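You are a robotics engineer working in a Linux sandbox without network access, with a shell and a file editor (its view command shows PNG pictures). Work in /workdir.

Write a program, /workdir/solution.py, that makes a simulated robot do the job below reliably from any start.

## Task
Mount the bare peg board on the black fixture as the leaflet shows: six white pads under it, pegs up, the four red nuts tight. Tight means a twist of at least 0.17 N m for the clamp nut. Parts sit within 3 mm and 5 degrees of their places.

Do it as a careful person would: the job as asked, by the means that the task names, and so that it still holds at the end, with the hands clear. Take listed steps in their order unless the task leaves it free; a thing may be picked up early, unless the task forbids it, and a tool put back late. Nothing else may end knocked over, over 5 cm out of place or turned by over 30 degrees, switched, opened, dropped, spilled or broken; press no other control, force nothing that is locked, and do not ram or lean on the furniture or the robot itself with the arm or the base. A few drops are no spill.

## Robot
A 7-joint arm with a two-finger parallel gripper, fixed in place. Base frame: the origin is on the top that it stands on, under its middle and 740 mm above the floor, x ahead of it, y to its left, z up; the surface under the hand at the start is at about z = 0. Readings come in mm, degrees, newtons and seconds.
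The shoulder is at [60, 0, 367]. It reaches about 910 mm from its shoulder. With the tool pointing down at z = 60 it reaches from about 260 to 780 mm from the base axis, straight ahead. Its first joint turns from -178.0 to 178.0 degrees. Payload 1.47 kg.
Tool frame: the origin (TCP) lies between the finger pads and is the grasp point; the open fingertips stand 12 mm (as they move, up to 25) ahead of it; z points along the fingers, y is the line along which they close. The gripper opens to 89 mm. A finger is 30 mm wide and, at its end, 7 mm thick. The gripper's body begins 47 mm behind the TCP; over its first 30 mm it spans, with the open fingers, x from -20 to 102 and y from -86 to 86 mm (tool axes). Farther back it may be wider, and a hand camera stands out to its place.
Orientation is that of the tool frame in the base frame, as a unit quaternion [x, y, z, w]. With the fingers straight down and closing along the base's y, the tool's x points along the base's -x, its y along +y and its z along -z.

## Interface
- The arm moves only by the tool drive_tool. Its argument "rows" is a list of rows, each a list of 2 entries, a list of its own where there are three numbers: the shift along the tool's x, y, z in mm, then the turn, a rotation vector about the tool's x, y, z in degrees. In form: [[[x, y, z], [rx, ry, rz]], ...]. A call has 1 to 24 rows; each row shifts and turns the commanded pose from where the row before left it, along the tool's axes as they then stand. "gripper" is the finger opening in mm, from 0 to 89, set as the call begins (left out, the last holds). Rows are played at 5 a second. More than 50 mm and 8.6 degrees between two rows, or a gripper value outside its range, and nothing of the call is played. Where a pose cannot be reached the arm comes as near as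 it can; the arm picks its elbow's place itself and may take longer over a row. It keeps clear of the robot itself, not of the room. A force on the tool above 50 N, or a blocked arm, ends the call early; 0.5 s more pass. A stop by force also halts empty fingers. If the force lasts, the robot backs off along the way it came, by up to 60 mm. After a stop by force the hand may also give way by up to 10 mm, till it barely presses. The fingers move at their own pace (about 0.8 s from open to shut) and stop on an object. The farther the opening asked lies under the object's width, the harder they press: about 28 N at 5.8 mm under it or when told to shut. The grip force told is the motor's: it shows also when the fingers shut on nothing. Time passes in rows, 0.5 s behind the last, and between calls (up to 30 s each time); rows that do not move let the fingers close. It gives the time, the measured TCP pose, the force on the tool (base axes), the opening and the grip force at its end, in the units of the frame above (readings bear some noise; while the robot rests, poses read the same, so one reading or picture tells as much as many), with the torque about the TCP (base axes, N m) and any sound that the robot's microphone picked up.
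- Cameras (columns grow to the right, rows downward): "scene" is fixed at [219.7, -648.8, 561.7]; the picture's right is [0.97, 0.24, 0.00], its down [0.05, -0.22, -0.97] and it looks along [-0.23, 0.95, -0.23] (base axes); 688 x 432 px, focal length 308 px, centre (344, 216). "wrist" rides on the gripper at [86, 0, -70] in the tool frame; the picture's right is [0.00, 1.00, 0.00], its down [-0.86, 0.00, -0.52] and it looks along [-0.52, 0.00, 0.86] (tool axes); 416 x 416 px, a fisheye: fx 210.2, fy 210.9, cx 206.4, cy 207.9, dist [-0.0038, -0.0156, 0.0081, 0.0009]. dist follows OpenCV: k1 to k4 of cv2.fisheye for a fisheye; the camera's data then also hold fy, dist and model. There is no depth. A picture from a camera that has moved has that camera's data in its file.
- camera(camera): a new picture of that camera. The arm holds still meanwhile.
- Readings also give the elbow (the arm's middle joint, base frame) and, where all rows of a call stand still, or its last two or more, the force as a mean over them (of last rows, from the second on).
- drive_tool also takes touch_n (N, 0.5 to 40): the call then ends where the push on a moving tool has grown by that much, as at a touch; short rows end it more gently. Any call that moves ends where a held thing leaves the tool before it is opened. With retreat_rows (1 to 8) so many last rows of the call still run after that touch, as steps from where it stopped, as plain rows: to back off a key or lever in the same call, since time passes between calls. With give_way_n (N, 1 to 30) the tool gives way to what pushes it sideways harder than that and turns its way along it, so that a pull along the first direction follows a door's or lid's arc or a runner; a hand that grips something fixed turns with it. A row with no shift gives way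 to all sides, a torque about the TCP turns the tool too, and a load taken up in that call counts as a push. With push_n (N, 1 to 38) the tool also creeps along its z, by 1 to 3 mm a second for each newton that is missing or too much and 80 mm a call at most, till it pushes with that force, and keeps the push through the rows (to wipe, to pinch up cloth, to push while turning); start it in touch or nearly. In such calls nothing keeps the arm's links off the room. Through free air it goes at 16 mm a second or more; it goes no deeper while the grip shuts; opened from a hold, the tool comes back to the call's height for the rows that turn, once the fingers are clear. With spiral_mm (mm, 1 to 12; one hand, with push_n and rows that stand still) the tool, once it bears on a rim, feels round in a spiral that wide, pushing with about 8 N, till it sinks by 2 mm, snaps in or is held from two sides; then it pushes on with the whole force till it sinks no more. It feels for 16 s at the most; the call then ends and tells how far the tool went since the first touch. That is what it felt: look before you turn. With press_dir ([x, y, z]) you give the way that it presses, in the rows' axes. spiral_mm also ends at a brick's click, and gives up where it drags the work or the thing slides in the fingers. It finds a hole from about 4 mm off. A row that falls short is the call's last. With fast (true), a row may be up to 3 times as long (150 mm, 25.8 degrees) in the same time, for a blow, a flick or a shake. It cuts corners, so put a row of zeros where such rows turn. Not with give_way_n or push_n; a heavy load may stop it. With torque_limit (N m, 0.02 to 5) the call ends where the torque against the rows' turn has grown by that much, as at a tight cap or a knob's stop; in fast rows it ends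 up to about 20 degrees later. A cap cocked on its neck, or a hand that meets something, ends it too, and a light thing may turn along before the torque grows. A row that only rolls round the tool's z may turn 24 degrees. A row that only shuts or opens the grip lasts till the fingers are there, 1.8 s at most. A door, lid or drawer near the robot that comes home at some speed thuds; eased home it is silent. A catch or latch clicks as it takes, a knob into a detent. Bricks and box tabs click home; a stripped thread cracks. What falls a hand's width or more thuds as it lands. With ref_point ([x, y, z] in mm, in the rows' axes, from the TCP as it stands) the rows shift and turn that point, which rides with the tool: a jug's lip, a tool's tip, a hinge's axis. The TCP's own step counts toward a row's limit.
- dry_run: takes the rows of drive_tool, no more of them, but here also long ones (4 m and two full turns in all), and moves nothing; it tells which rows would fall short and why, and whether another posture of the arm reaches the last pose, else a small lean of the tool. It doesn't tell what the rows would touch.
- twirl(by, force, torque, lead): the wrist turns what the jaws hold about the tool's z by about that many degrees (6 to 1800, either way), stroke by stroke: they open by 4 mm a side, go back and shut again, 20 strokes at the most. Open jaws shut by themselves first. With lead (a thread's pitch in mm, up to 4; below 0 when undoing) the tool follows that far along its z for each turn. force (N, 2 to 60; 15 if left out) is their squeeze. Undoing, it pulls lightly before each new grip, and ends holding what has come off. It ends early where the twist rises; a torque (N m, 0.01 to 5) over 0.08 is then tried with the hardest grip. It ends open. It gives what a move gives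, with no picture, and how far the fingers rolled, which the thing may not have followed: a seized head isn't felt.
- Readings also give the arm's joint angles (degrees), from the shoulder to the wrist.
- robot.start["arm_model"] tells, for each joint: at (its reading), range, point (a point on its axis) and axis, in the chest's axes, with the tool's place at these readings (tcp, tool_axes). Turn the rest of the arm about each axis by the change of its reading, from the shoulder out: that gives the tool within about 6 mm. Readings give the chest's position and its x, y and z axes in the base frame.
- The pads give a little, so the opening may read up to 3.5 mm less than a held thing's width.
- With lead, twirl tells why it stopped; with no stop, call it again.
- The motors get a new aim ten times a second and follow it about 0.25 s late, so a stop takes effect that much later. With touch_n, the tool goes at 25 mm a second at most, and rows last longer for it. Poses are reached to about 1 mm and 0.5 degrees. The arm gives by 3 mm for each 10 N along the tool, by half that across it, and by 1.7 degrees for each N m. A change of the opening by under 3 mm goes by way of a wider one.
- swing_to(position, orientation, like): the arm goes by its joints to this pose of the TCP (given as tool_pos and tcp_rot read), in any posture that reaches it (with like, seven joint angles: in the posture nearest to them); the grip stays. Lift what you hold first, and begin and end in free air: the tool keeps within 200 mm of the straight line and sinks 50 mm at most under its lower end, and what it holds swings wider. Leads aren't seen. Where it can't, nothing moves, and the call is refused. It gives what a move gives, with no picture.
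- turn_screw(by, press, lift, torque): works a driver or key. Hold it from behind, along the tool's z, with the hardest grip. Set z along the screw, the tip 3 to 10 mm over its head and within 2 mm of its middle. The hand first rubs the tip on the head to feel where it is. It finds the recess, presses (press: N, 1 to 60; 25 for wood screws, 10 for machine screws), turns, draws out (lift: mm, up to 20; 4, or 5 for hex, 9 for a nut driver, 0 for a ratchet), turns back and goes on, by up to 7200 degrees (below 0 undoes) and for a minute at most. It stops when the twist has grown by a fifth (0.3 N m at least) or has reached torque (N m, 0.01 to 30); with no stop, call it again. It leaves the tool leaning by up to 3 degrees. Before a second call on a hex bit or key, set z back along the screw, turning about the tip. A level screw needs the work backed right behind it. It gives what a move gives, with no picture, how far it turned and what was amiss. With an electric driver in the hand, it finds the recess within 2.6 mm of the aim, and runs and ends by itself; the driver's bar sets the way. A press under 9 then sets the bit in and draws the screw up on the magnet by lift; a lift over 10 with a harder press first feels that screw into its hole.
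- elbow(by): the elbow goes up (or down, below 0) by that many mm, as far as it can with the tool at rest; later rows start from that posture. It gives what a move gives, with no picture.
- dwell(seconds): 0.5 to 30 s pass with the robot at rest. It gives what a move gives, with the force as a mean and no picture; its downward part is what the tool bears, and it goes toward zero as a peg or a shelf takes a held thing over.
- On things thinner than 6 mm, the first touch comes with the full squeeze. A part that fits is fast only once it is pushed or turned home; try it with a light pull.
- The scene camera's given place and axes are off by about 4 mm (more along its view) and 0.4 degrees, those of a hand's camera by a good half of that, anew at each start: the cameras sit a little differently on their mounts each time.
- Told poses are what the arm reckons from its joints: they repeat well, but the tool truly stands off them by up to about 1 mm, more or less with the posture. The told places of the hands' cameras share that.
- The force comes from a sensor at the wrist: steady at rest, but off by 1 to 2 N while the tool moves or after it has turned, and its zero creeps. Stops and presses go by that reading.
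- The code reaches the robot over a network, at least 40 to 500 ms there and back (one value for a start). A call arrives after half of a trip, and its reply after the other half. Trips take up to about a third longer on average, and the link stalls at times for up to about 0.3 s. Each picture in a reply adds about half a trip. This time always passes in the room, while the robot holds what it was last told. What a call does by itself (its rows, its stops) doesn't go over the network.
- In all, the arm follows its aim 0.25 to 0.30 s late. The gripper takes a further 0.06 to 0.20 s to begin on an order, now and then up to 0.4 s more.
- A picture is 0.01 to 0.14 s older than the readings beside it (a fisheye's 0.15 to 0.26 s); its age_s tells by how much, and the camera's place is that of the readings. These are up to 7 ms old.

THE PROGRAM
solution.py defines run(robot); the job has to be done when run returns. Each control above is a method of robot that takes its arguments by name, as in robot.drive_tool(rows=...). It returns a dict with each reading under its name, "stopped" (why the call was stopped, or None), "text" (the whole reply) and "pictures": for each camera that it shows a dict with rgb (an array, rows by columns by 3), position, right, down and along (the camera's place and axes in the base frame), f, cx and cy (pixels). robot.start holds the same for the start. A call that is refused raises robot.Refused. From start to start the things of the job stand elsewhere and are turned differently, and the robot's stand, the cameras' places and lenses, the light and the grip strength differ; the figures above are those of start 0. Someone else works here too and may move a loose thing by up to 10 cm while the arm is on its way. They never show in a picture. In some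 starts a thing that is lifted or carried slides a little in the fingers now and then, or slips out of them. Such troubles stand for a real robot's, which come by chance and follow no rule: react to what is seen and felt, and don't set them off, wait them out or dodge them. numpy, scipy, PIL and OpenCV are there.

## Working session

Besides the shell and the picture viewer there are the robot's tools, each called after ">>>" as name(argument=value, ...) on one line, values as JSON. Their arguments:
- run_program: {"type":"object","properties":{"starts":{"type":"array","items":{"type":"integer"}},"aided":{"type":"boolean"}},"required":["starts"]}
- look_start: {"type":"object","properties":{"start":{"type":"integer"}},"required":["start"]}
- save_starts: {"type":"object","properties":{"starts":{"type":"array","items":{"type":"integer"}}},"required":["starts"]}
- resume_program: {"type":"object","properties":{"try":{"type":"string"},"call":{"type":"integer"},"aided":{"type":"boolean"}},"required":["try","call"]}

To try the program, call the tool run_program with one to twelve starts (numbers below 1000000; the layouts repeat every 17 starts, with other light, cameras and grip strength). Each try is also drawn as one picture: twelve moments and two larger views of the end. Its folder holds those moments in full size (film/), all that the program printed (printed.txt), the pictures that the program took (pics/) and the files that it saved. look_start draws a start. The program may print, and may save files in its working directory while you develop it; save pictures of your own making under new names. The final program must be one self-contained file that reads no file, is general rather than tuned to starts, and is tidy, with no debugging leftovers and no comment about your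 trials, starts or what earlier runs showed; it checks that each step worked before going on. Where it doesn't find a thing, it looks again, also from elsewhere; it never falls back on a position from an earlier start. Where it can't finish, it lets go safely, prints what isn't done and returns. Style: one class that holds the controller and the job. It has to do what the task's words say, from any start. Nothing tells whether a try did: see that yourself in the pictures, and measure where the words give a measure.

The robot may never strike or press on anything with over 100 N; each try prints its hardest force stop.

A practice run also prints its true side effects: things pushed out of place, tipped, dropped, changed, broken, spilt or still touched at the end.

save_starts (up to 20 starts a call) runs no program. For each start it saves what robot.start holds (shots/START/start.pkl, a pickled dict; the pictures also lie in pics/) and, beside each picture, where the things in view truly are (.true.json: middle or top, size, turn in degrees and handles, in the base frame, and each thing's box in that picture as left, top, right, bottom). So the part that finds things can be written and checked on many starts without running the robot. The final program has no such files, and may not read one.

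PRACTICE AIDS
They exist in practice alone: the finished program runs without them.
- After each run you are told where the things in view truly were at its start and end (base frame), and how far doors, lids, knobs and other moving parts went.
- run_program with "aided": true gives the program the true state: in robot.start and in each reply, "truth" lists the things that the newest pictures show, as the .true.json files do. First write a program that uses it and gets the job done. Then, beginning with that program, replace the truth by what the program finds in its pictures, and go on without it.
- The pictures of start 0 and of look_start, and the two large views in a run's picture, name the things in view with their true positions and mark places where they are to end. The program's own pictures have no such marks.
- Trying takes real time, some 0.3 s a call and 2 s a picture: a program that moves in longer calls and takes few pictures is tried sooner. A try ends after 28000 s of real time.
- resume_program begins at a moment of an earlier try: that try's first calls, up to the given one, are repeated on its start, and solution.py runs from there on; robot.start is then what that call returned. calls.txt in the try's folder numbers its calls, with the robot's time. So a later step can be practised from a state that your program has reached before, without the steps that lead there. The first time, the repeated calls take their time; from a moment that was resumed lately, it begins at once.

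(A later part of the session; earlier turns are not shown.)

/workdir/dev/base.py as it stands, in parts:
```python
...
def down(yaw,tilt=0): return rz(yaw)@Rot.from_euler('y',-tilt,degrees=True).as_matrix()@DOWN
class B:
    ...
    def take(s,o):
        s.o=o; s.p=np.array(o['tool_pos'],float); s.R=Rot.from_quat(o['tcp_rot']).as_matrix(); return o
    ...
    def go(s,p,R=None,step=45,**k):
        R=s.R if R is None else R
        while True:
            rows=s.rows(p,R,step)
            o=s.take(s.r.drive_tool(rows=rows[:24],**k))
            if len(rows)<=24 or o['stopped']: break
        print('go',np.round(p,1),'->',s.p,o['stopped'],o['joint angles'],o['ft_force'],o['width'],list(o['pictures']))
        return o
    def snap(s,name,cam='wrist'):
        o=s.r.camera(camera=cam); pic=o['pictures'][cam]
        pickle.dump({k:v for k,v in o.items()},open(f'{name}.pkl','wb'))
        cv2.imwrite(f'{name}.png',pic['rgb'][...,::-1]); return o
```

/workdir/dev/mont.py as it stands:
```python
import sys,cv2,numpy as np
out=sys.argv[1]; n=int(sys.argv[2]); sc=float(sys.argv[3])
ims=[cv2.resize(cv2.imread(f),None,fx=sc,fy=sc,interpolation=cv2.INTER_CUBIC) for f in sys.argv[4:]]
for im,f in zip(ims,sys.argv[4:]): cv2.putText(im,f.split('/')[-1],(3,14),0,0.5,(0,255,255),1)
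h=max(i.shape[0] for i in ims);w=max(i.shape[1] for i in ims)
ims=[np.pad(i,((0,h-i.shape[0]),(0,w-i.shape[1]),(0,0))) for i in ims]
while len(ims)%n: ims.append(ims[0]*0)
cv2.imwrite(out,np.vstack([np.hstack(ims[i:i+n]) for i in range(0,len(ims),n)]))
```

View /workdir/dev/a.png

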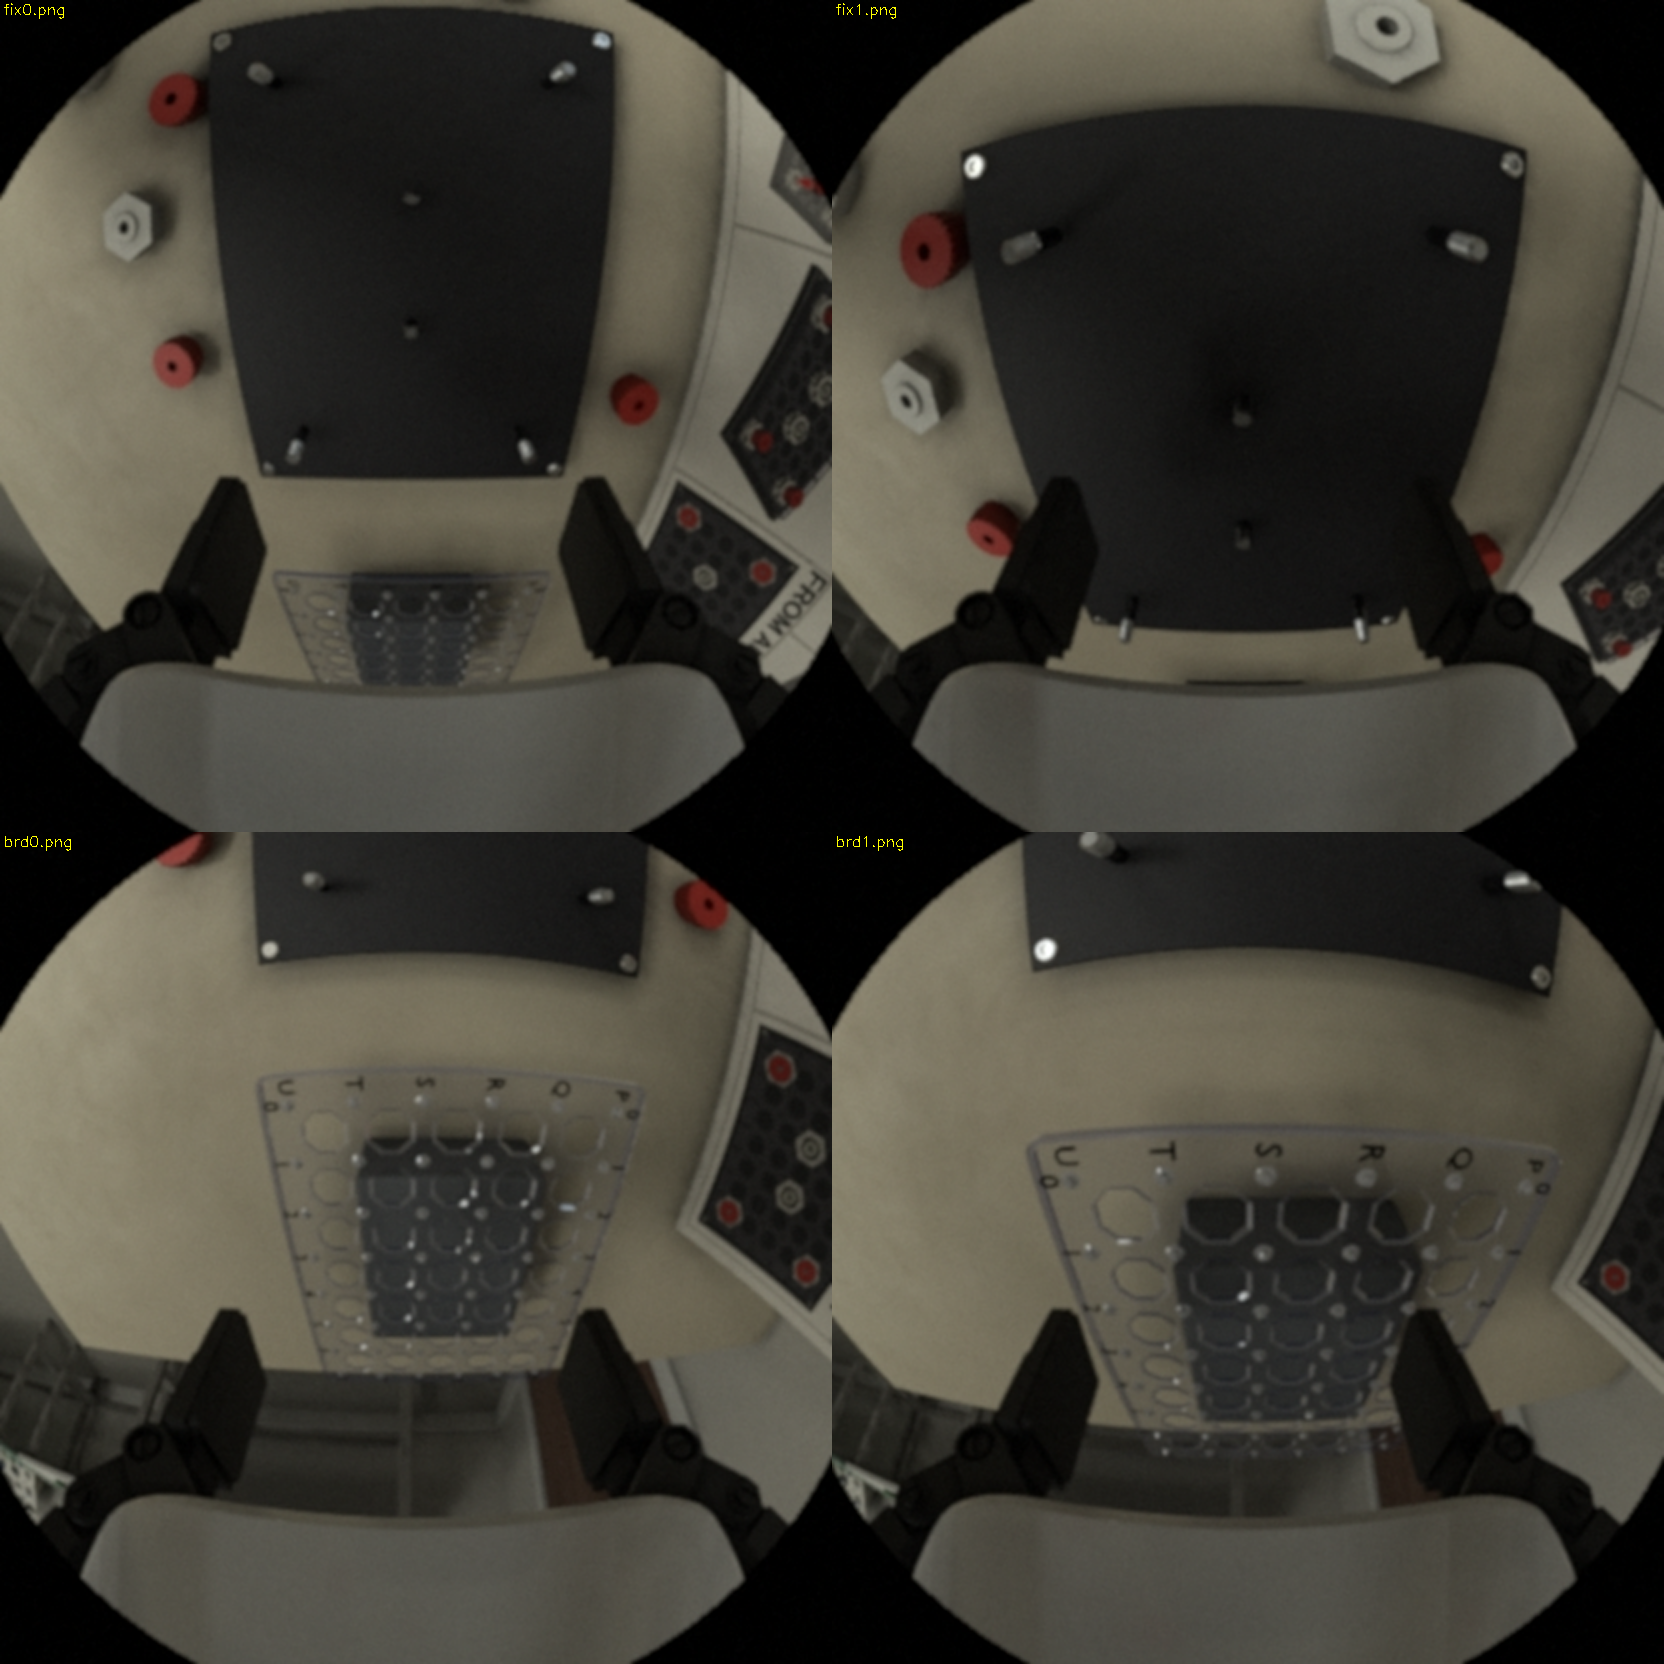

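View /workdir/dev/b.png

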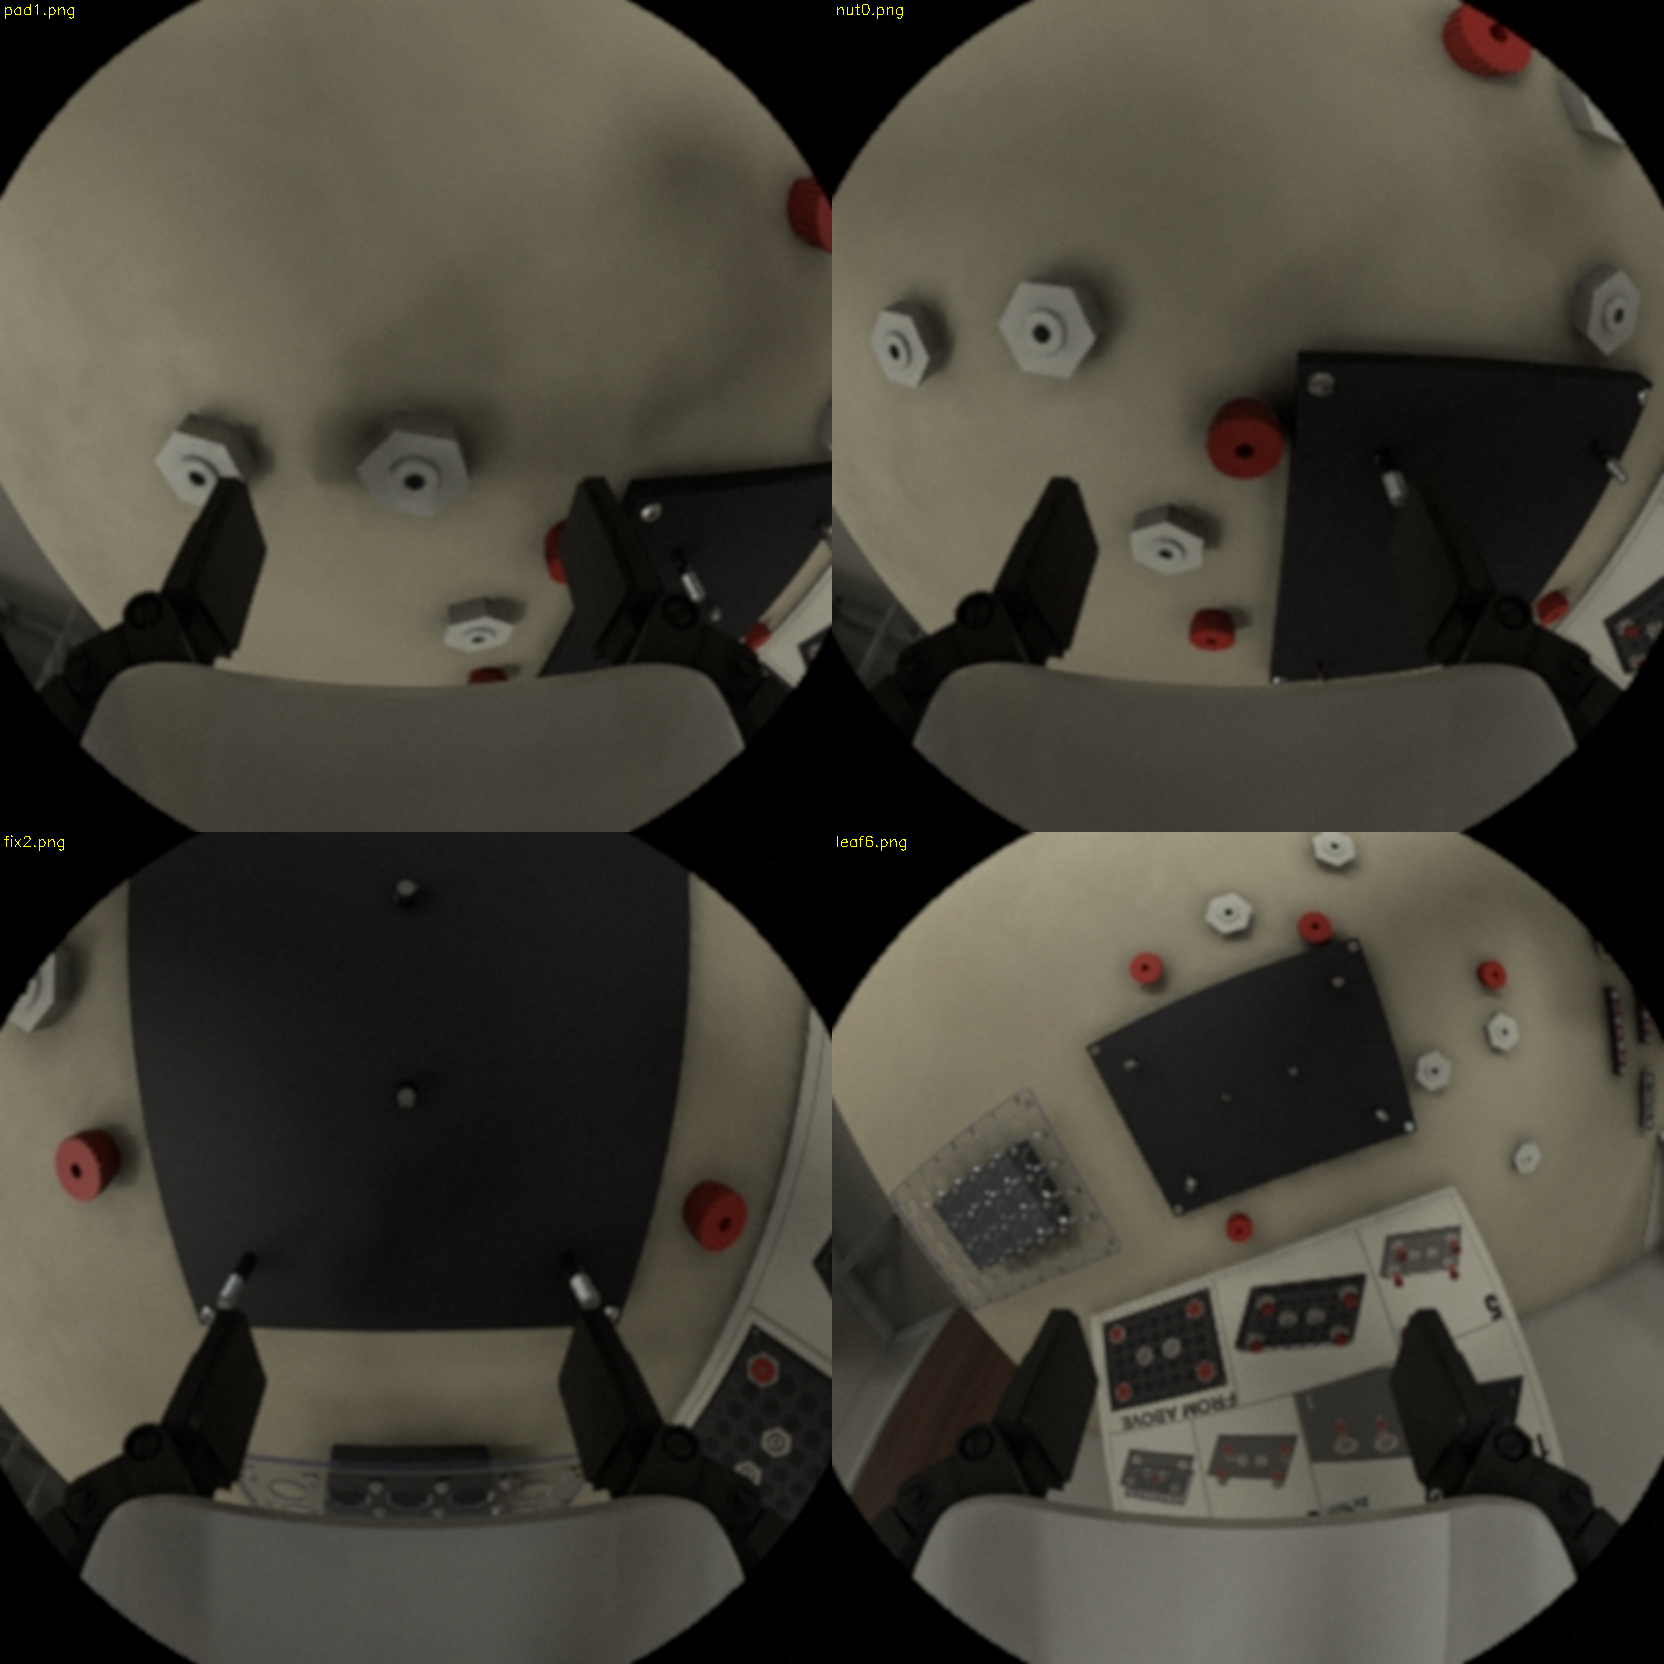

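```bash
cd /workdir; sed -n 2,16p runs/003_start15/printed.txt | cut -c1-300; cat >> dev/base.py <<'E'
class Arm:
    def __init__(s,start):
        m=start['arm_model']; C=np.array(start['chest axes'],float).T; c=np.array(start['chest position'],float)
        s.at=np.array(m['at']); s.lim=np.array(m['range']); s.pt=np.array(m['point'])@C.T+c
        ax=np.array(m['axis'])@C.T; s.ax=ax/np.linalg.norm(ax,axis=1,keepdims=True)
        s.tcp=C@np.array(m['tcp'])+c; s.R0=Rot.from_matrix(C@np.array(m['tool_axes']).T).as_matrix()
    def fk(s,q):
        R=np.eye(3);t=np.zeros(3);P=[];A=[]
        for i in range(7):
            P.append(R@s.pt[i]+t);A.append(R@s.ax[i])
            Q=cv2.Rodrigues(s.ax[i]*np.radians(q[i]-s.at[i]))[0]
            t=R@(s.pt[i]-Q@s.pt[i])+t;R=R@Q
        return R@s.tcp+t,R@s.R0,np.array(P),np.array(A)
    def ik(s,p,R,q0=None):
        p=np.array(p,float)
        az=np.degrees(np.arctan2(p[1],p[0]-60)); 
        if q0 is None:
            yaw=np.degrees(np.arctan2(R[0,1]*-1,R[1,1]))
            q=np.array([az,30,0,100,0,50,(az-yaw+360)%360-180.])
        else: q=np.array(q0,float)
        free=[0,1,3,4,5,6]
        for it in range(100):
            t,Q,P,A=s.fk(q)
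            e=np.r_[p-t,200*cv2.Rodrigues(R@Q.T)[0].ravel()]
            if np.linalg.norm(e)<0.05: break
            J=np.vstack([np.cross(A,t-P).T,200*A.T])[:,free]
            d=np.degrees(np.linalg.solve(J.T@J+100*np.eye(6),J.T@e))
            q[free]+=d*min(1,15/np.abs(d).max())
        return q,np.linalg.norm(e)
def swing(b,p,R,**k):
    q,e=b.arm.ik(p,R)
    try:
        o=b.take(b.r.swing_to(position=list(map(float,p)),orientation=Rot.from_matrix(R).as_quat().tolist(),like=q.tolist()))
        print('swing',np.round(p,1),np.round(q),round(e,1),'->',b.p,o['stopped'],o['joint angles'],o['time'])
    except b.r.Refused as x: print('refused',p,np.round(q),e,x)
E
cat > dev/t1.py <<'E'
exec(open('dev/base.py').read())
for s in (0,15):
  st=pickle.load(open(f'shots/{s}/start.pkl','rb')); a=Arm(st)
  t,R,P,A=a.fk(np.zeros(7)); print(np.round(t,1),np.round(R,3),np.round(P,1),np.round(A,3),sep='\n')
  for k in (1,2,3,4,10):
    o=pickle.load(open(f'shots/{k}/start.pkl','rb')); print(a.fk(o['joint angles'])[0]-o['tool_pos'])
for p,R in [([560,250,300],down(120)),([500,0,50],down(180)),([780,0,50],down(180)),([260,0,50],down(180)),([560,350,200],down(90,25)),([560,350,200],down(-90,-25)),([751,184,55],down(180))]:
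    q,e=a.ik(p,R); print(p,np.round(q),e)
E
python3 dev/t1.py
```

```text
go [456 250 300] -> [455.5 250.5 299.9] None [23.0, 1.4, 9.4, 119.9, -0.2, 58.7, -147.5] [0.1, 0.5, -0.3] 88.8 []
time: 0.8
tool_pos: [455.5, 250.5, 299.9]
tcp_rot: [0.0, 1.0, 0.0, 0.0]
ft_force: [0.1, 0.5, -0.3]
moment: [-0.06, 0.02, 0.0]
width: 88.8
grip_force: 0.0
joint angles: [23.0, 1.4, 9.4, 119.9, -0.2, 58.7, -147.5]
elbow: [111.0, 31.0, 659.1]
joints allow a turn about the tool's z of: [320.0, -20.0]
chest position: [0.0, -0.0, 366.9]
chest axes: [[1.0, 0.0, 0.0], [0.0, 1.0, 0.0], [0.0, 0.0, 1.0]]
dict_keys(['stopped', 'text', 'time', 'tool_pos', 'tcp_rot', 'ft_force', 'moment', 'width', 'grip_force', 'joint angles', 'elbow', "joints allow a turn about the tool's z of", 'chest position', 'chest axes', 'truth', 'pictures'])
go [560 250 300] -> [533.9 250.4 299.9] None [-25.4, 91.9, 118.3, 97.5, -88.0, 118.3, -175.4] [0.7, 0.3, -0.2] 88.8 []
[-4.0900e+01  1.0000e-01  1.2494e+03]
[[-1. -0. -0.]
 [ 0. -1.  0.]
 [-0.  0.  1.]]
[[ 6.0000e+01 -0.0000e+00  3.6700e+02]
 [ 6.0000e+01 -0.0000e+00  3.6700e+02]
 [ 6.0000e+01 -0.0000e+00  6.6000e+02]
 [ 1.1260e+02 -1.0000e-01  6.6000e+02]
 [ 3.5100e+01 -1.0000e-01  1.0026e+03]
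 [ 3.5100e+01 -1.0000e-01  1.0026e+03]
 [-4.0800e+01  0.0000e+00  1.0996e+03]]
[[ 0.  0.  1.]
 [ 0.  1.  0.]
 [ 0.  0.  1.]
 [ 0.  1.  0.]
 [-0. -0.  1.]
 [ 0.  1. -0.]
 [-0.  0.  1.]]
[ 0.68901871 -0.39793058  0.16775843]
[-0.35804107 -0.01425169 -0.09512435]
[-0.31322362  0.03363849 -0.1100432 ]
[-0.13217517  0.0031946   0.1856341 ]
[ 0.23711456 -0.24679843 -0.09887252]
[ -41.1   -0.  1249.3]
[[-1. -0.  0.]
 [ 0. -1. -0.]
 [ 0. -0.  1.]]
[[ 6.0000e+01 -0.0000e+00  3.6690e+02]
 [ 6.0000e+01 -0.0000e+00  3.6690e+02]
 [ 6.0000e+01 -0.0000e+00  6.6000e+02]
 [ 1.1250e+02 -1.0000e-01  6.5990e+02]
 [ 3.4900e+01 -1.0000e-01  1.0024e+03]
 [ 3.4900e+01 -1.0000e-01  1.0024e+03]
 [-4.1000e+01 -0.0000e+00  1.0995e+03]]
[[ 0.  0.  1.]
 [ 0.  1.  0.]
 [ 0.  0.  1.]
 [ 0.  1. -0.]
 [ 0.  0.  1.]
 [ 0.  1. -0.]
 [ 0. -0.  1.]]
[ 0.78269679 -0.4123406   0.03138582]
[-0.24135664 -0.06158894 -0.31261816]
[-0.20112012  0.02576843 -0.24148052]
[-0.21580691  0.0946148   0.05840962]
[ 0.26385019 -0.27657671 -0.12960951]
[560, 250, 300] [27. 18.  0. 98.  0. 64. 87.] 0.0032848843997950322
[500, 0, 50] [  0.  28.   0. 134.   0.  18.  -0.] 0.016349279678365306
[780, 0, 50] [ 0. 82.  0. 30.  0. 68.  0.] 0.047612170676890705
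[260, 0, 50] [  0.   9.   0. 179.  -0.  -9.   0.] 8.400894127607084e-05
[560, 350, 200] [ 30.  28.   0. 105.  35.  39.  93.] 0.006261465676278423
[560, 350, 200] [ 30.  28.   0. 105.  35.  39. -87.] 0.006278327381793396
[751, 184, 55] [15. 77.  0. 39.  0. 64. 15.] 0.013033908879705182
```

```bash
cd /workdir; cat dev/base.py > solution.py; cat >> solution.py <<'E'
def run(robot):
    b=B(robot); b.arm=Arm(robot.start)
    swing(b,[500,250,300],down(90,20))
    for i,(x,y,z,t) in enumerate([(550,380,200,20),(440,450,240,15),(550,450,240,15),(650,450,240,15),(650,400,130,10),(550,400,130,10),(440,400,130,10)]):
        b.go([x,y,z],down(90,t)); o=b.snap(f'leaf{i}')
    b.go([500,280,250],down(90))
    swing(b,[620,290,250],down(180))
    b.go([600,290,130],down(180)); b.snap('brd0')
    b.go([600,290,80],down(180)); b.snap('brd1')
    b.go([650,290,80],down(180)); b.snap('brd2')
    b.go([650,290,80],gripper=30); b.snap('brd3')
    b.go([600,290,80],gripper=0); b.snap('brd4')
    b.go([450,290,130],gripper=89); b.snap('fix0')
    b.go([400,290,130]); b.snap('fix1')
    b.go([350,290,70]); b.snap('fix2')
    b.go([450,290,70]); b.snap('fix3')
    b.go([450,290,200])
E
```

```text
(no output)
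```

>>> run_program(starts=[3], aided=true)

```text
start 3: the program ran to its end; ended at 37 s after 36 calls; force stops 0; side effects: none; picture: runs/004_start3/film.png
truly, at the start (base frame, mm): spacer pad middle [245.0, 177.0, 7.0], turned 24.0 degrees; spacer pad middle [253.0, 422.0, 7.0], turned -4.0 degrees; spacer pad middle [424.0, 140.0, 7.0], turned 91.0 degrees; spacer pad middle [262.0, 274.0, 7.0], turned 40.0 degrees; spacer pad middle [123.0, 230.0, 7.0], turned -161.0 degrees; spacer pad middle [255.0, 365.0, 7.0], turned -158.0 degrees; bare peg board middle [685.0, 290.0, 47.0], turned 0.0 degrees; clamp nut middle [338.0, 174.0, 8.0], turned -78.0 degrees; clamp nut middle [544.0, 278.0, 8.0], turned 126.0 degrees; clamp nut middle [185.0, 222.0, 8.0], turned 117.0 degrees; clamp nut middle [604.0, 314.0, 8.0], turned -112.0 degrees; fixture leaflet middle [550.0, 540.0, 133.0], turned -1.0 degrees; four-stud bridge middle [20.0, 335.0, 12.0], turned 0.0 degrees; brown led block middle [20.0, 215.0, 13.0], turned 0.0 degrees
truly, at the end (base frame, mm): spacer pad middle [245.0, 177.0, 7.0], turned 24.0 degrees; spacer pad middle [253.0, 422.0, 7.0], turned -4.0 degrees; spacer pad middle [424.0, 140.0, 7.0], turned 91.0 degrees; spacer pad middle [262.0, 274.0, 7.0], turned 40.0 degrees; spacer pad middle [123.0, 230.0, 7.0], turned -161.0 degrees; spacer pad middle [255.0, 365.0, 7.0], turned -158.0 degrees; bare peg board middle [685.0, 290.0, 47.0], turned 0.0 degrees; clamp nut middle [338.0, 174.0, 8.0], turned -78.0 degrees; clamp nut middle [544.0, 278.0, 8.0], turned 126.0 degrees; clamp nut middle [185.0, 222.0, 8.0], turned 117.0 degrees; clamp nut middle [604.0, 314.0, 8.0], turned -112.0 degrees; fixture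 leaflet middle [550.0, 540.0, 133.0], turned -1.0 degrees
truly, parts that move: light switch rocker turns from -7 (shut) to 7 (open) degrees: 7 at the start, 7 to 7 on the way, 7 at the end
swing [500 250 300] [ 23.   3.   0. 121.  24.  50.  98.] 0.0 -> [500.2 250.  299.7] None [31.4, 3.5, -8.5, 120.7, 24.7, 50.6, 98.1] 5.1
go [550 380 200] -> [550.5 379.9 200.9] None [36.4, 30.2, -3.2, 101.0, 28.3, 40.9, 103.5] [2.2, -0.8, 0.9] 88.9 []
go [440 450 240] -> [439.4 449.7 239.1] None [51.2, 20.8, -4.5, 108.4, 18.2, 41.0, 124.4] [1.9, -0.7, 0.8] 88.9 []
go [550 450 240] -> [550.5 450.3 240.3] None [43.5, 36.4, -5.5, 83.3, 18.5, 52.6, 118.9] [2.1, -0.8, 1.3] 88.9 []
go [650 450 240] -> [649.8 451.3 241.7] None [35.9, 59.7, -5.1, 43.1, 18.0, 69.7, 118.4] [1.9, -0.8, 0.9] 88.9 []
go [650 400 130] -> [650.  399.1 129. ] None [35.5, 59.6, -6.7, 60.5, 17.3, 55.9, 113.0] [2.1, -0.4, 0.6] 88.9 []
go [550 400 130] -> [550.7 400.9 130.3] None [42.7, 41.7, -6.5, 92.7, 18.7, 40.8, 114.3] [2.4, -0.7, 1.0] 88.9 []
go [440 400 130] -> [440.2 399.2 129.8] None [50.7, 28.4, -5.7, 116.2, 19.6, 29.4, 119.2] [2.1, -1.0, 0.9] 88.9 []
go [500 280 250] -> [499.9 280.3 249.6] None [47.2, 15.2, -15.9, 111.6, 5.4, 54.1, 118.9] [2.2, -0.4, 0.3] 88.9 []
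swing [620 290 250] [27. 35.  0. 80.  0. 64. 27.] 0.0 -> [619.6 289.8 250.2] None [28.6, 35.4, -1.7, 80.3, 1.1, 64.5, 27.0] 22.7
go [600 290 130] -> [601.  290.2 130.3] None [29.1, 41.5, -1.1, 91.1, 1.1, 47.4, 27.3] [2.8, -0.6, 1.4] 88.9 []
go [600 290  80] -> [599.9 290.   79.8] None [29.2, 46.9, -1.2, 91.1, 1.1, 41.9, 27.8] [2.9, -1.0, 1.6] 88.9 []
go [650 290  80] -> [650.1 289.9  80. ] None [26.9, 55.4, -1.1, 75.1, 1.1, 49.6, 25.4] [2.6, -0.7, 1.3] 88.9 []
go [650 290  80] -> [650.  289.6  80.1] None [27.0, 55.3, -1.1, 75.2, 1.1, 49.6, 25.5] [3.0, -0.7, 1.5] 30.4 []
go [600 290  80] -> [599.7 289.8  79.6] None [29.2, 46.9, -1.1, 91.1, 1.0, 42.1, 27.7] [3.2, -1.0, 1.6] 0.0 []
go [450 290 130] -> [450.  289.5 130.8] None [36.6, 21.5, 0.0, 125.0, 0.2, 33.6, 36.5] [3.2, -0.8, 1.4] 88.9 []
go [400 290 130] -> [400.4 290.2 129.8] None [39.4, 16.2, 1.0, 133.5, -0.4, 30.3, 40.7] [3.0, -0.8, 0.9] 88.9 []
go [350 290  70] -> [350.4 289.7  70. ] None [43.2, 21.7, 1.4, 140.7, -1.6, 17.8, 46.0] [3.1, -0.4, 1.5] 88.9 []
go [450 290  70] -> [449.6 290.2  69.5] None [35.4, 30.6, 1.1, 124.0, -0.8, 25.8, 37.1] [2.6, -0.6, 1.0] 88.9 []
go [450 290 200] -> [450.  290.7 199.7] None [35.0, 13.2, 1.7, 123.0, -0.4, 43.9, 37.0] [3.1, -0.6, 1.4] 88.9 []
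```

```bash
cd /workdir; cat > dev/cam.py <<'E'
import numpy as np,cv2,pickle
def project(pic,P):
    d=np.asarray(P,float)-pic['position']; x=d@pic['right'];y=d@pic['down'];z=d@pic['along']
    if pic.get('model')!='fisheye': return np.stack([pic['cx']+pic['f']*x/z,pic['cy']+pic['f']*y/z],-1)
    r=np.hypot(x,y)+1e-9;t=np.arctan2(r,z);k=pic['dist'];t2=t*t
    td=t*(1+t2*(k[0]+t2*(k[1]+t2*(k[2]+t2*k[3]))))
    return np.stack([pic['cx']+pic['f']*td*x/r,pic['cy']+pic['fy']*td*y/r],-1)
def ray(pic,uv):
    uv=np.asarray(uv,float)
    a=(uv[...,0]-pic['cx'])/pic['f'];b=(uv[...,1]-pic['cy'])/pic.get('fy',pic['f'])
    if pic.get('model')=='fisheye':
        td=np.hypot(a,b)+1e-12;t=td.copy();k=pic['dist']
        for _ in range(8):
            t2=t*t;t=td/(1+t2*(k[0]+t2*(k[1]+t2*(k[2]+t2*k[3]))))
        s=np.sin(t)/td; a,b,c=a*s,b*s,np.cos(t)
    else: c=np.ones_like(a)
    return a[...,None]*pic['right']+b[...,None]*pic['down']+c[...,None]*pic['along']
def onplane(pic,uv,z):
    d=ray(pic,uv); return pic['position']+d*((z-pic['position'][2])/d[...,2])[...,None]
def plane(pic,o,u,v,w,h,interp=cv2.INTER_CUBIC):
    i,j=np.meshgrid(np.arange(w),np.arange(h))
    uv=project(pic,np.array(o,float)+i[...,None]*np.array(u,float)+j[...,None]*np.array(v,float)).astype(np.float32)
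    return cv2.remap(pic['rgb'],uv[...,0],uv[...,1],interp)
def load(f,c='wrist'): return pickle.load(open(f,'rb'))['pictures'][c]
E
cat > dev/t2.py <<'E'
import sys; sys.path.insert(0,'dev')
from cam import *
ims=[]
for i in range(7):
    p=load(f'runs/004_start3/leaf{i}.pkl')
    a=np.radians(32); up=np.array([0,np.sin(a),np.cos(a)])
    o=np.array([330,445,0])+up*330
    s=0.45
    im=plane(p,o,[s,0,0],-up*s,1000,750)
    im=np.clip(im*(230/np.percentile(im,97)),0,255).astype(np.uint8)
    cv2.imwrite(f'dev/leaf{i}.png',im[...,::-1])
E
python3 dev/t2.py; python3 dev/mont.py dev/a.png 2 1 dev/leaf[1-3].png dev/leaf0.png;python3 dev/mont.py dev/b.png 2 1 dev/leaf[4-6].png
```

```text
(no output)
```

View /workdir/dev/a.png

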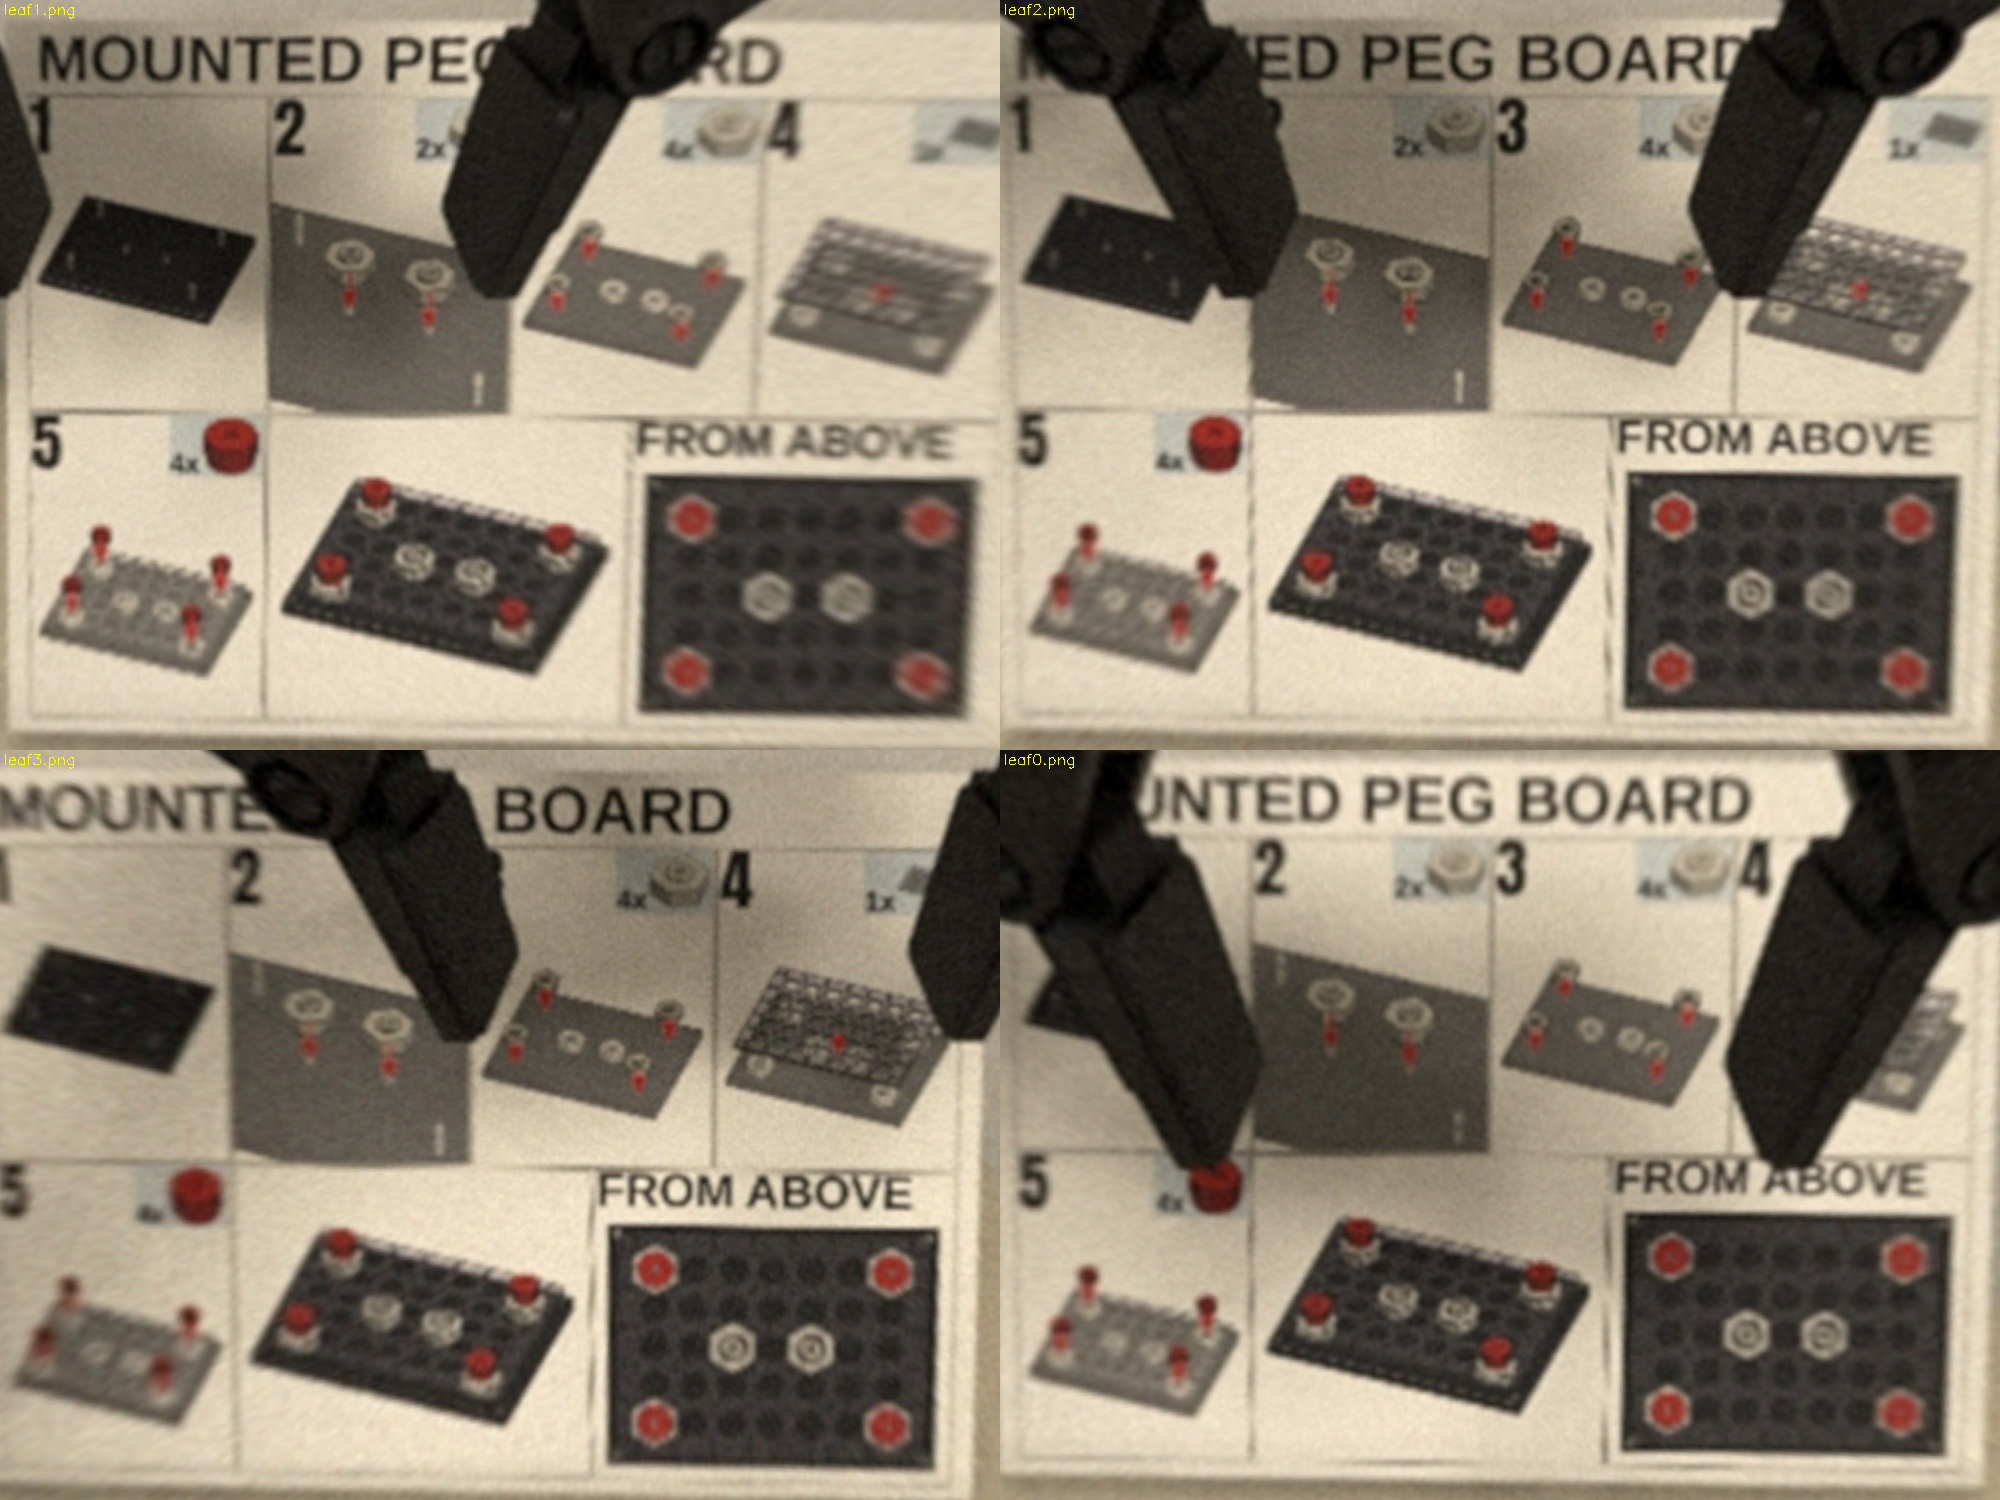

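View /workdir/dev/b.png

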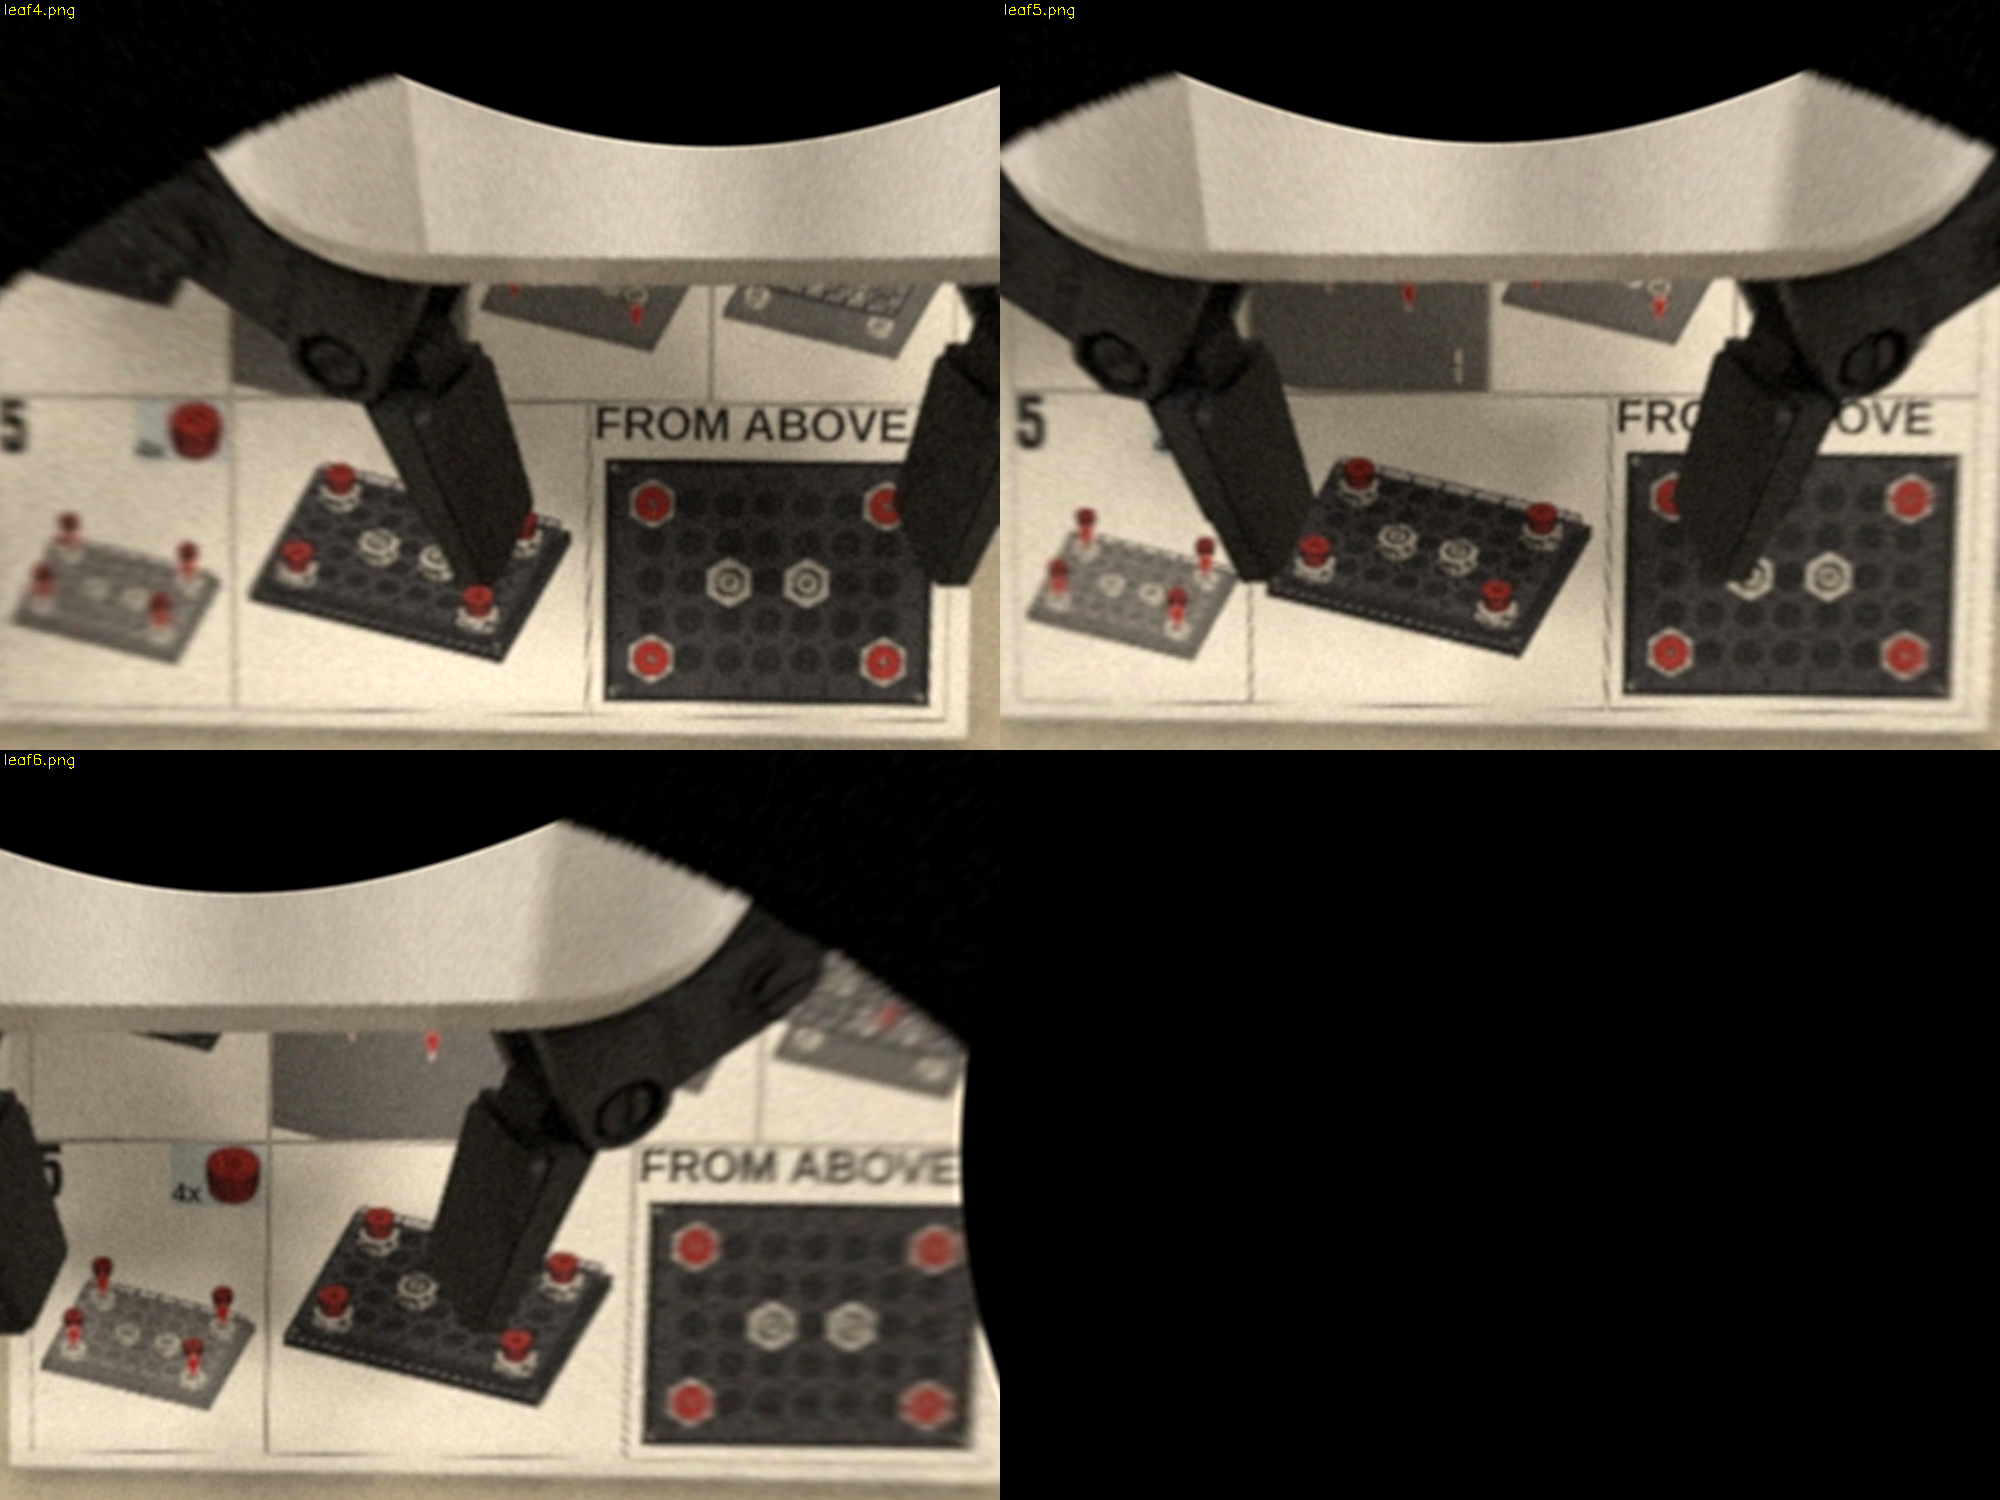

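```bash
cd /workdir/runs/004_start3; python3 ../../dev/mont.py ../../dev/a.png 2 2 brd1.png brd2.png brd3.png brd4.png;  python3 ../../dev/mont.py ../../dev/b.png 2 2 fix[0-3].png
```

```text
(no output)
```

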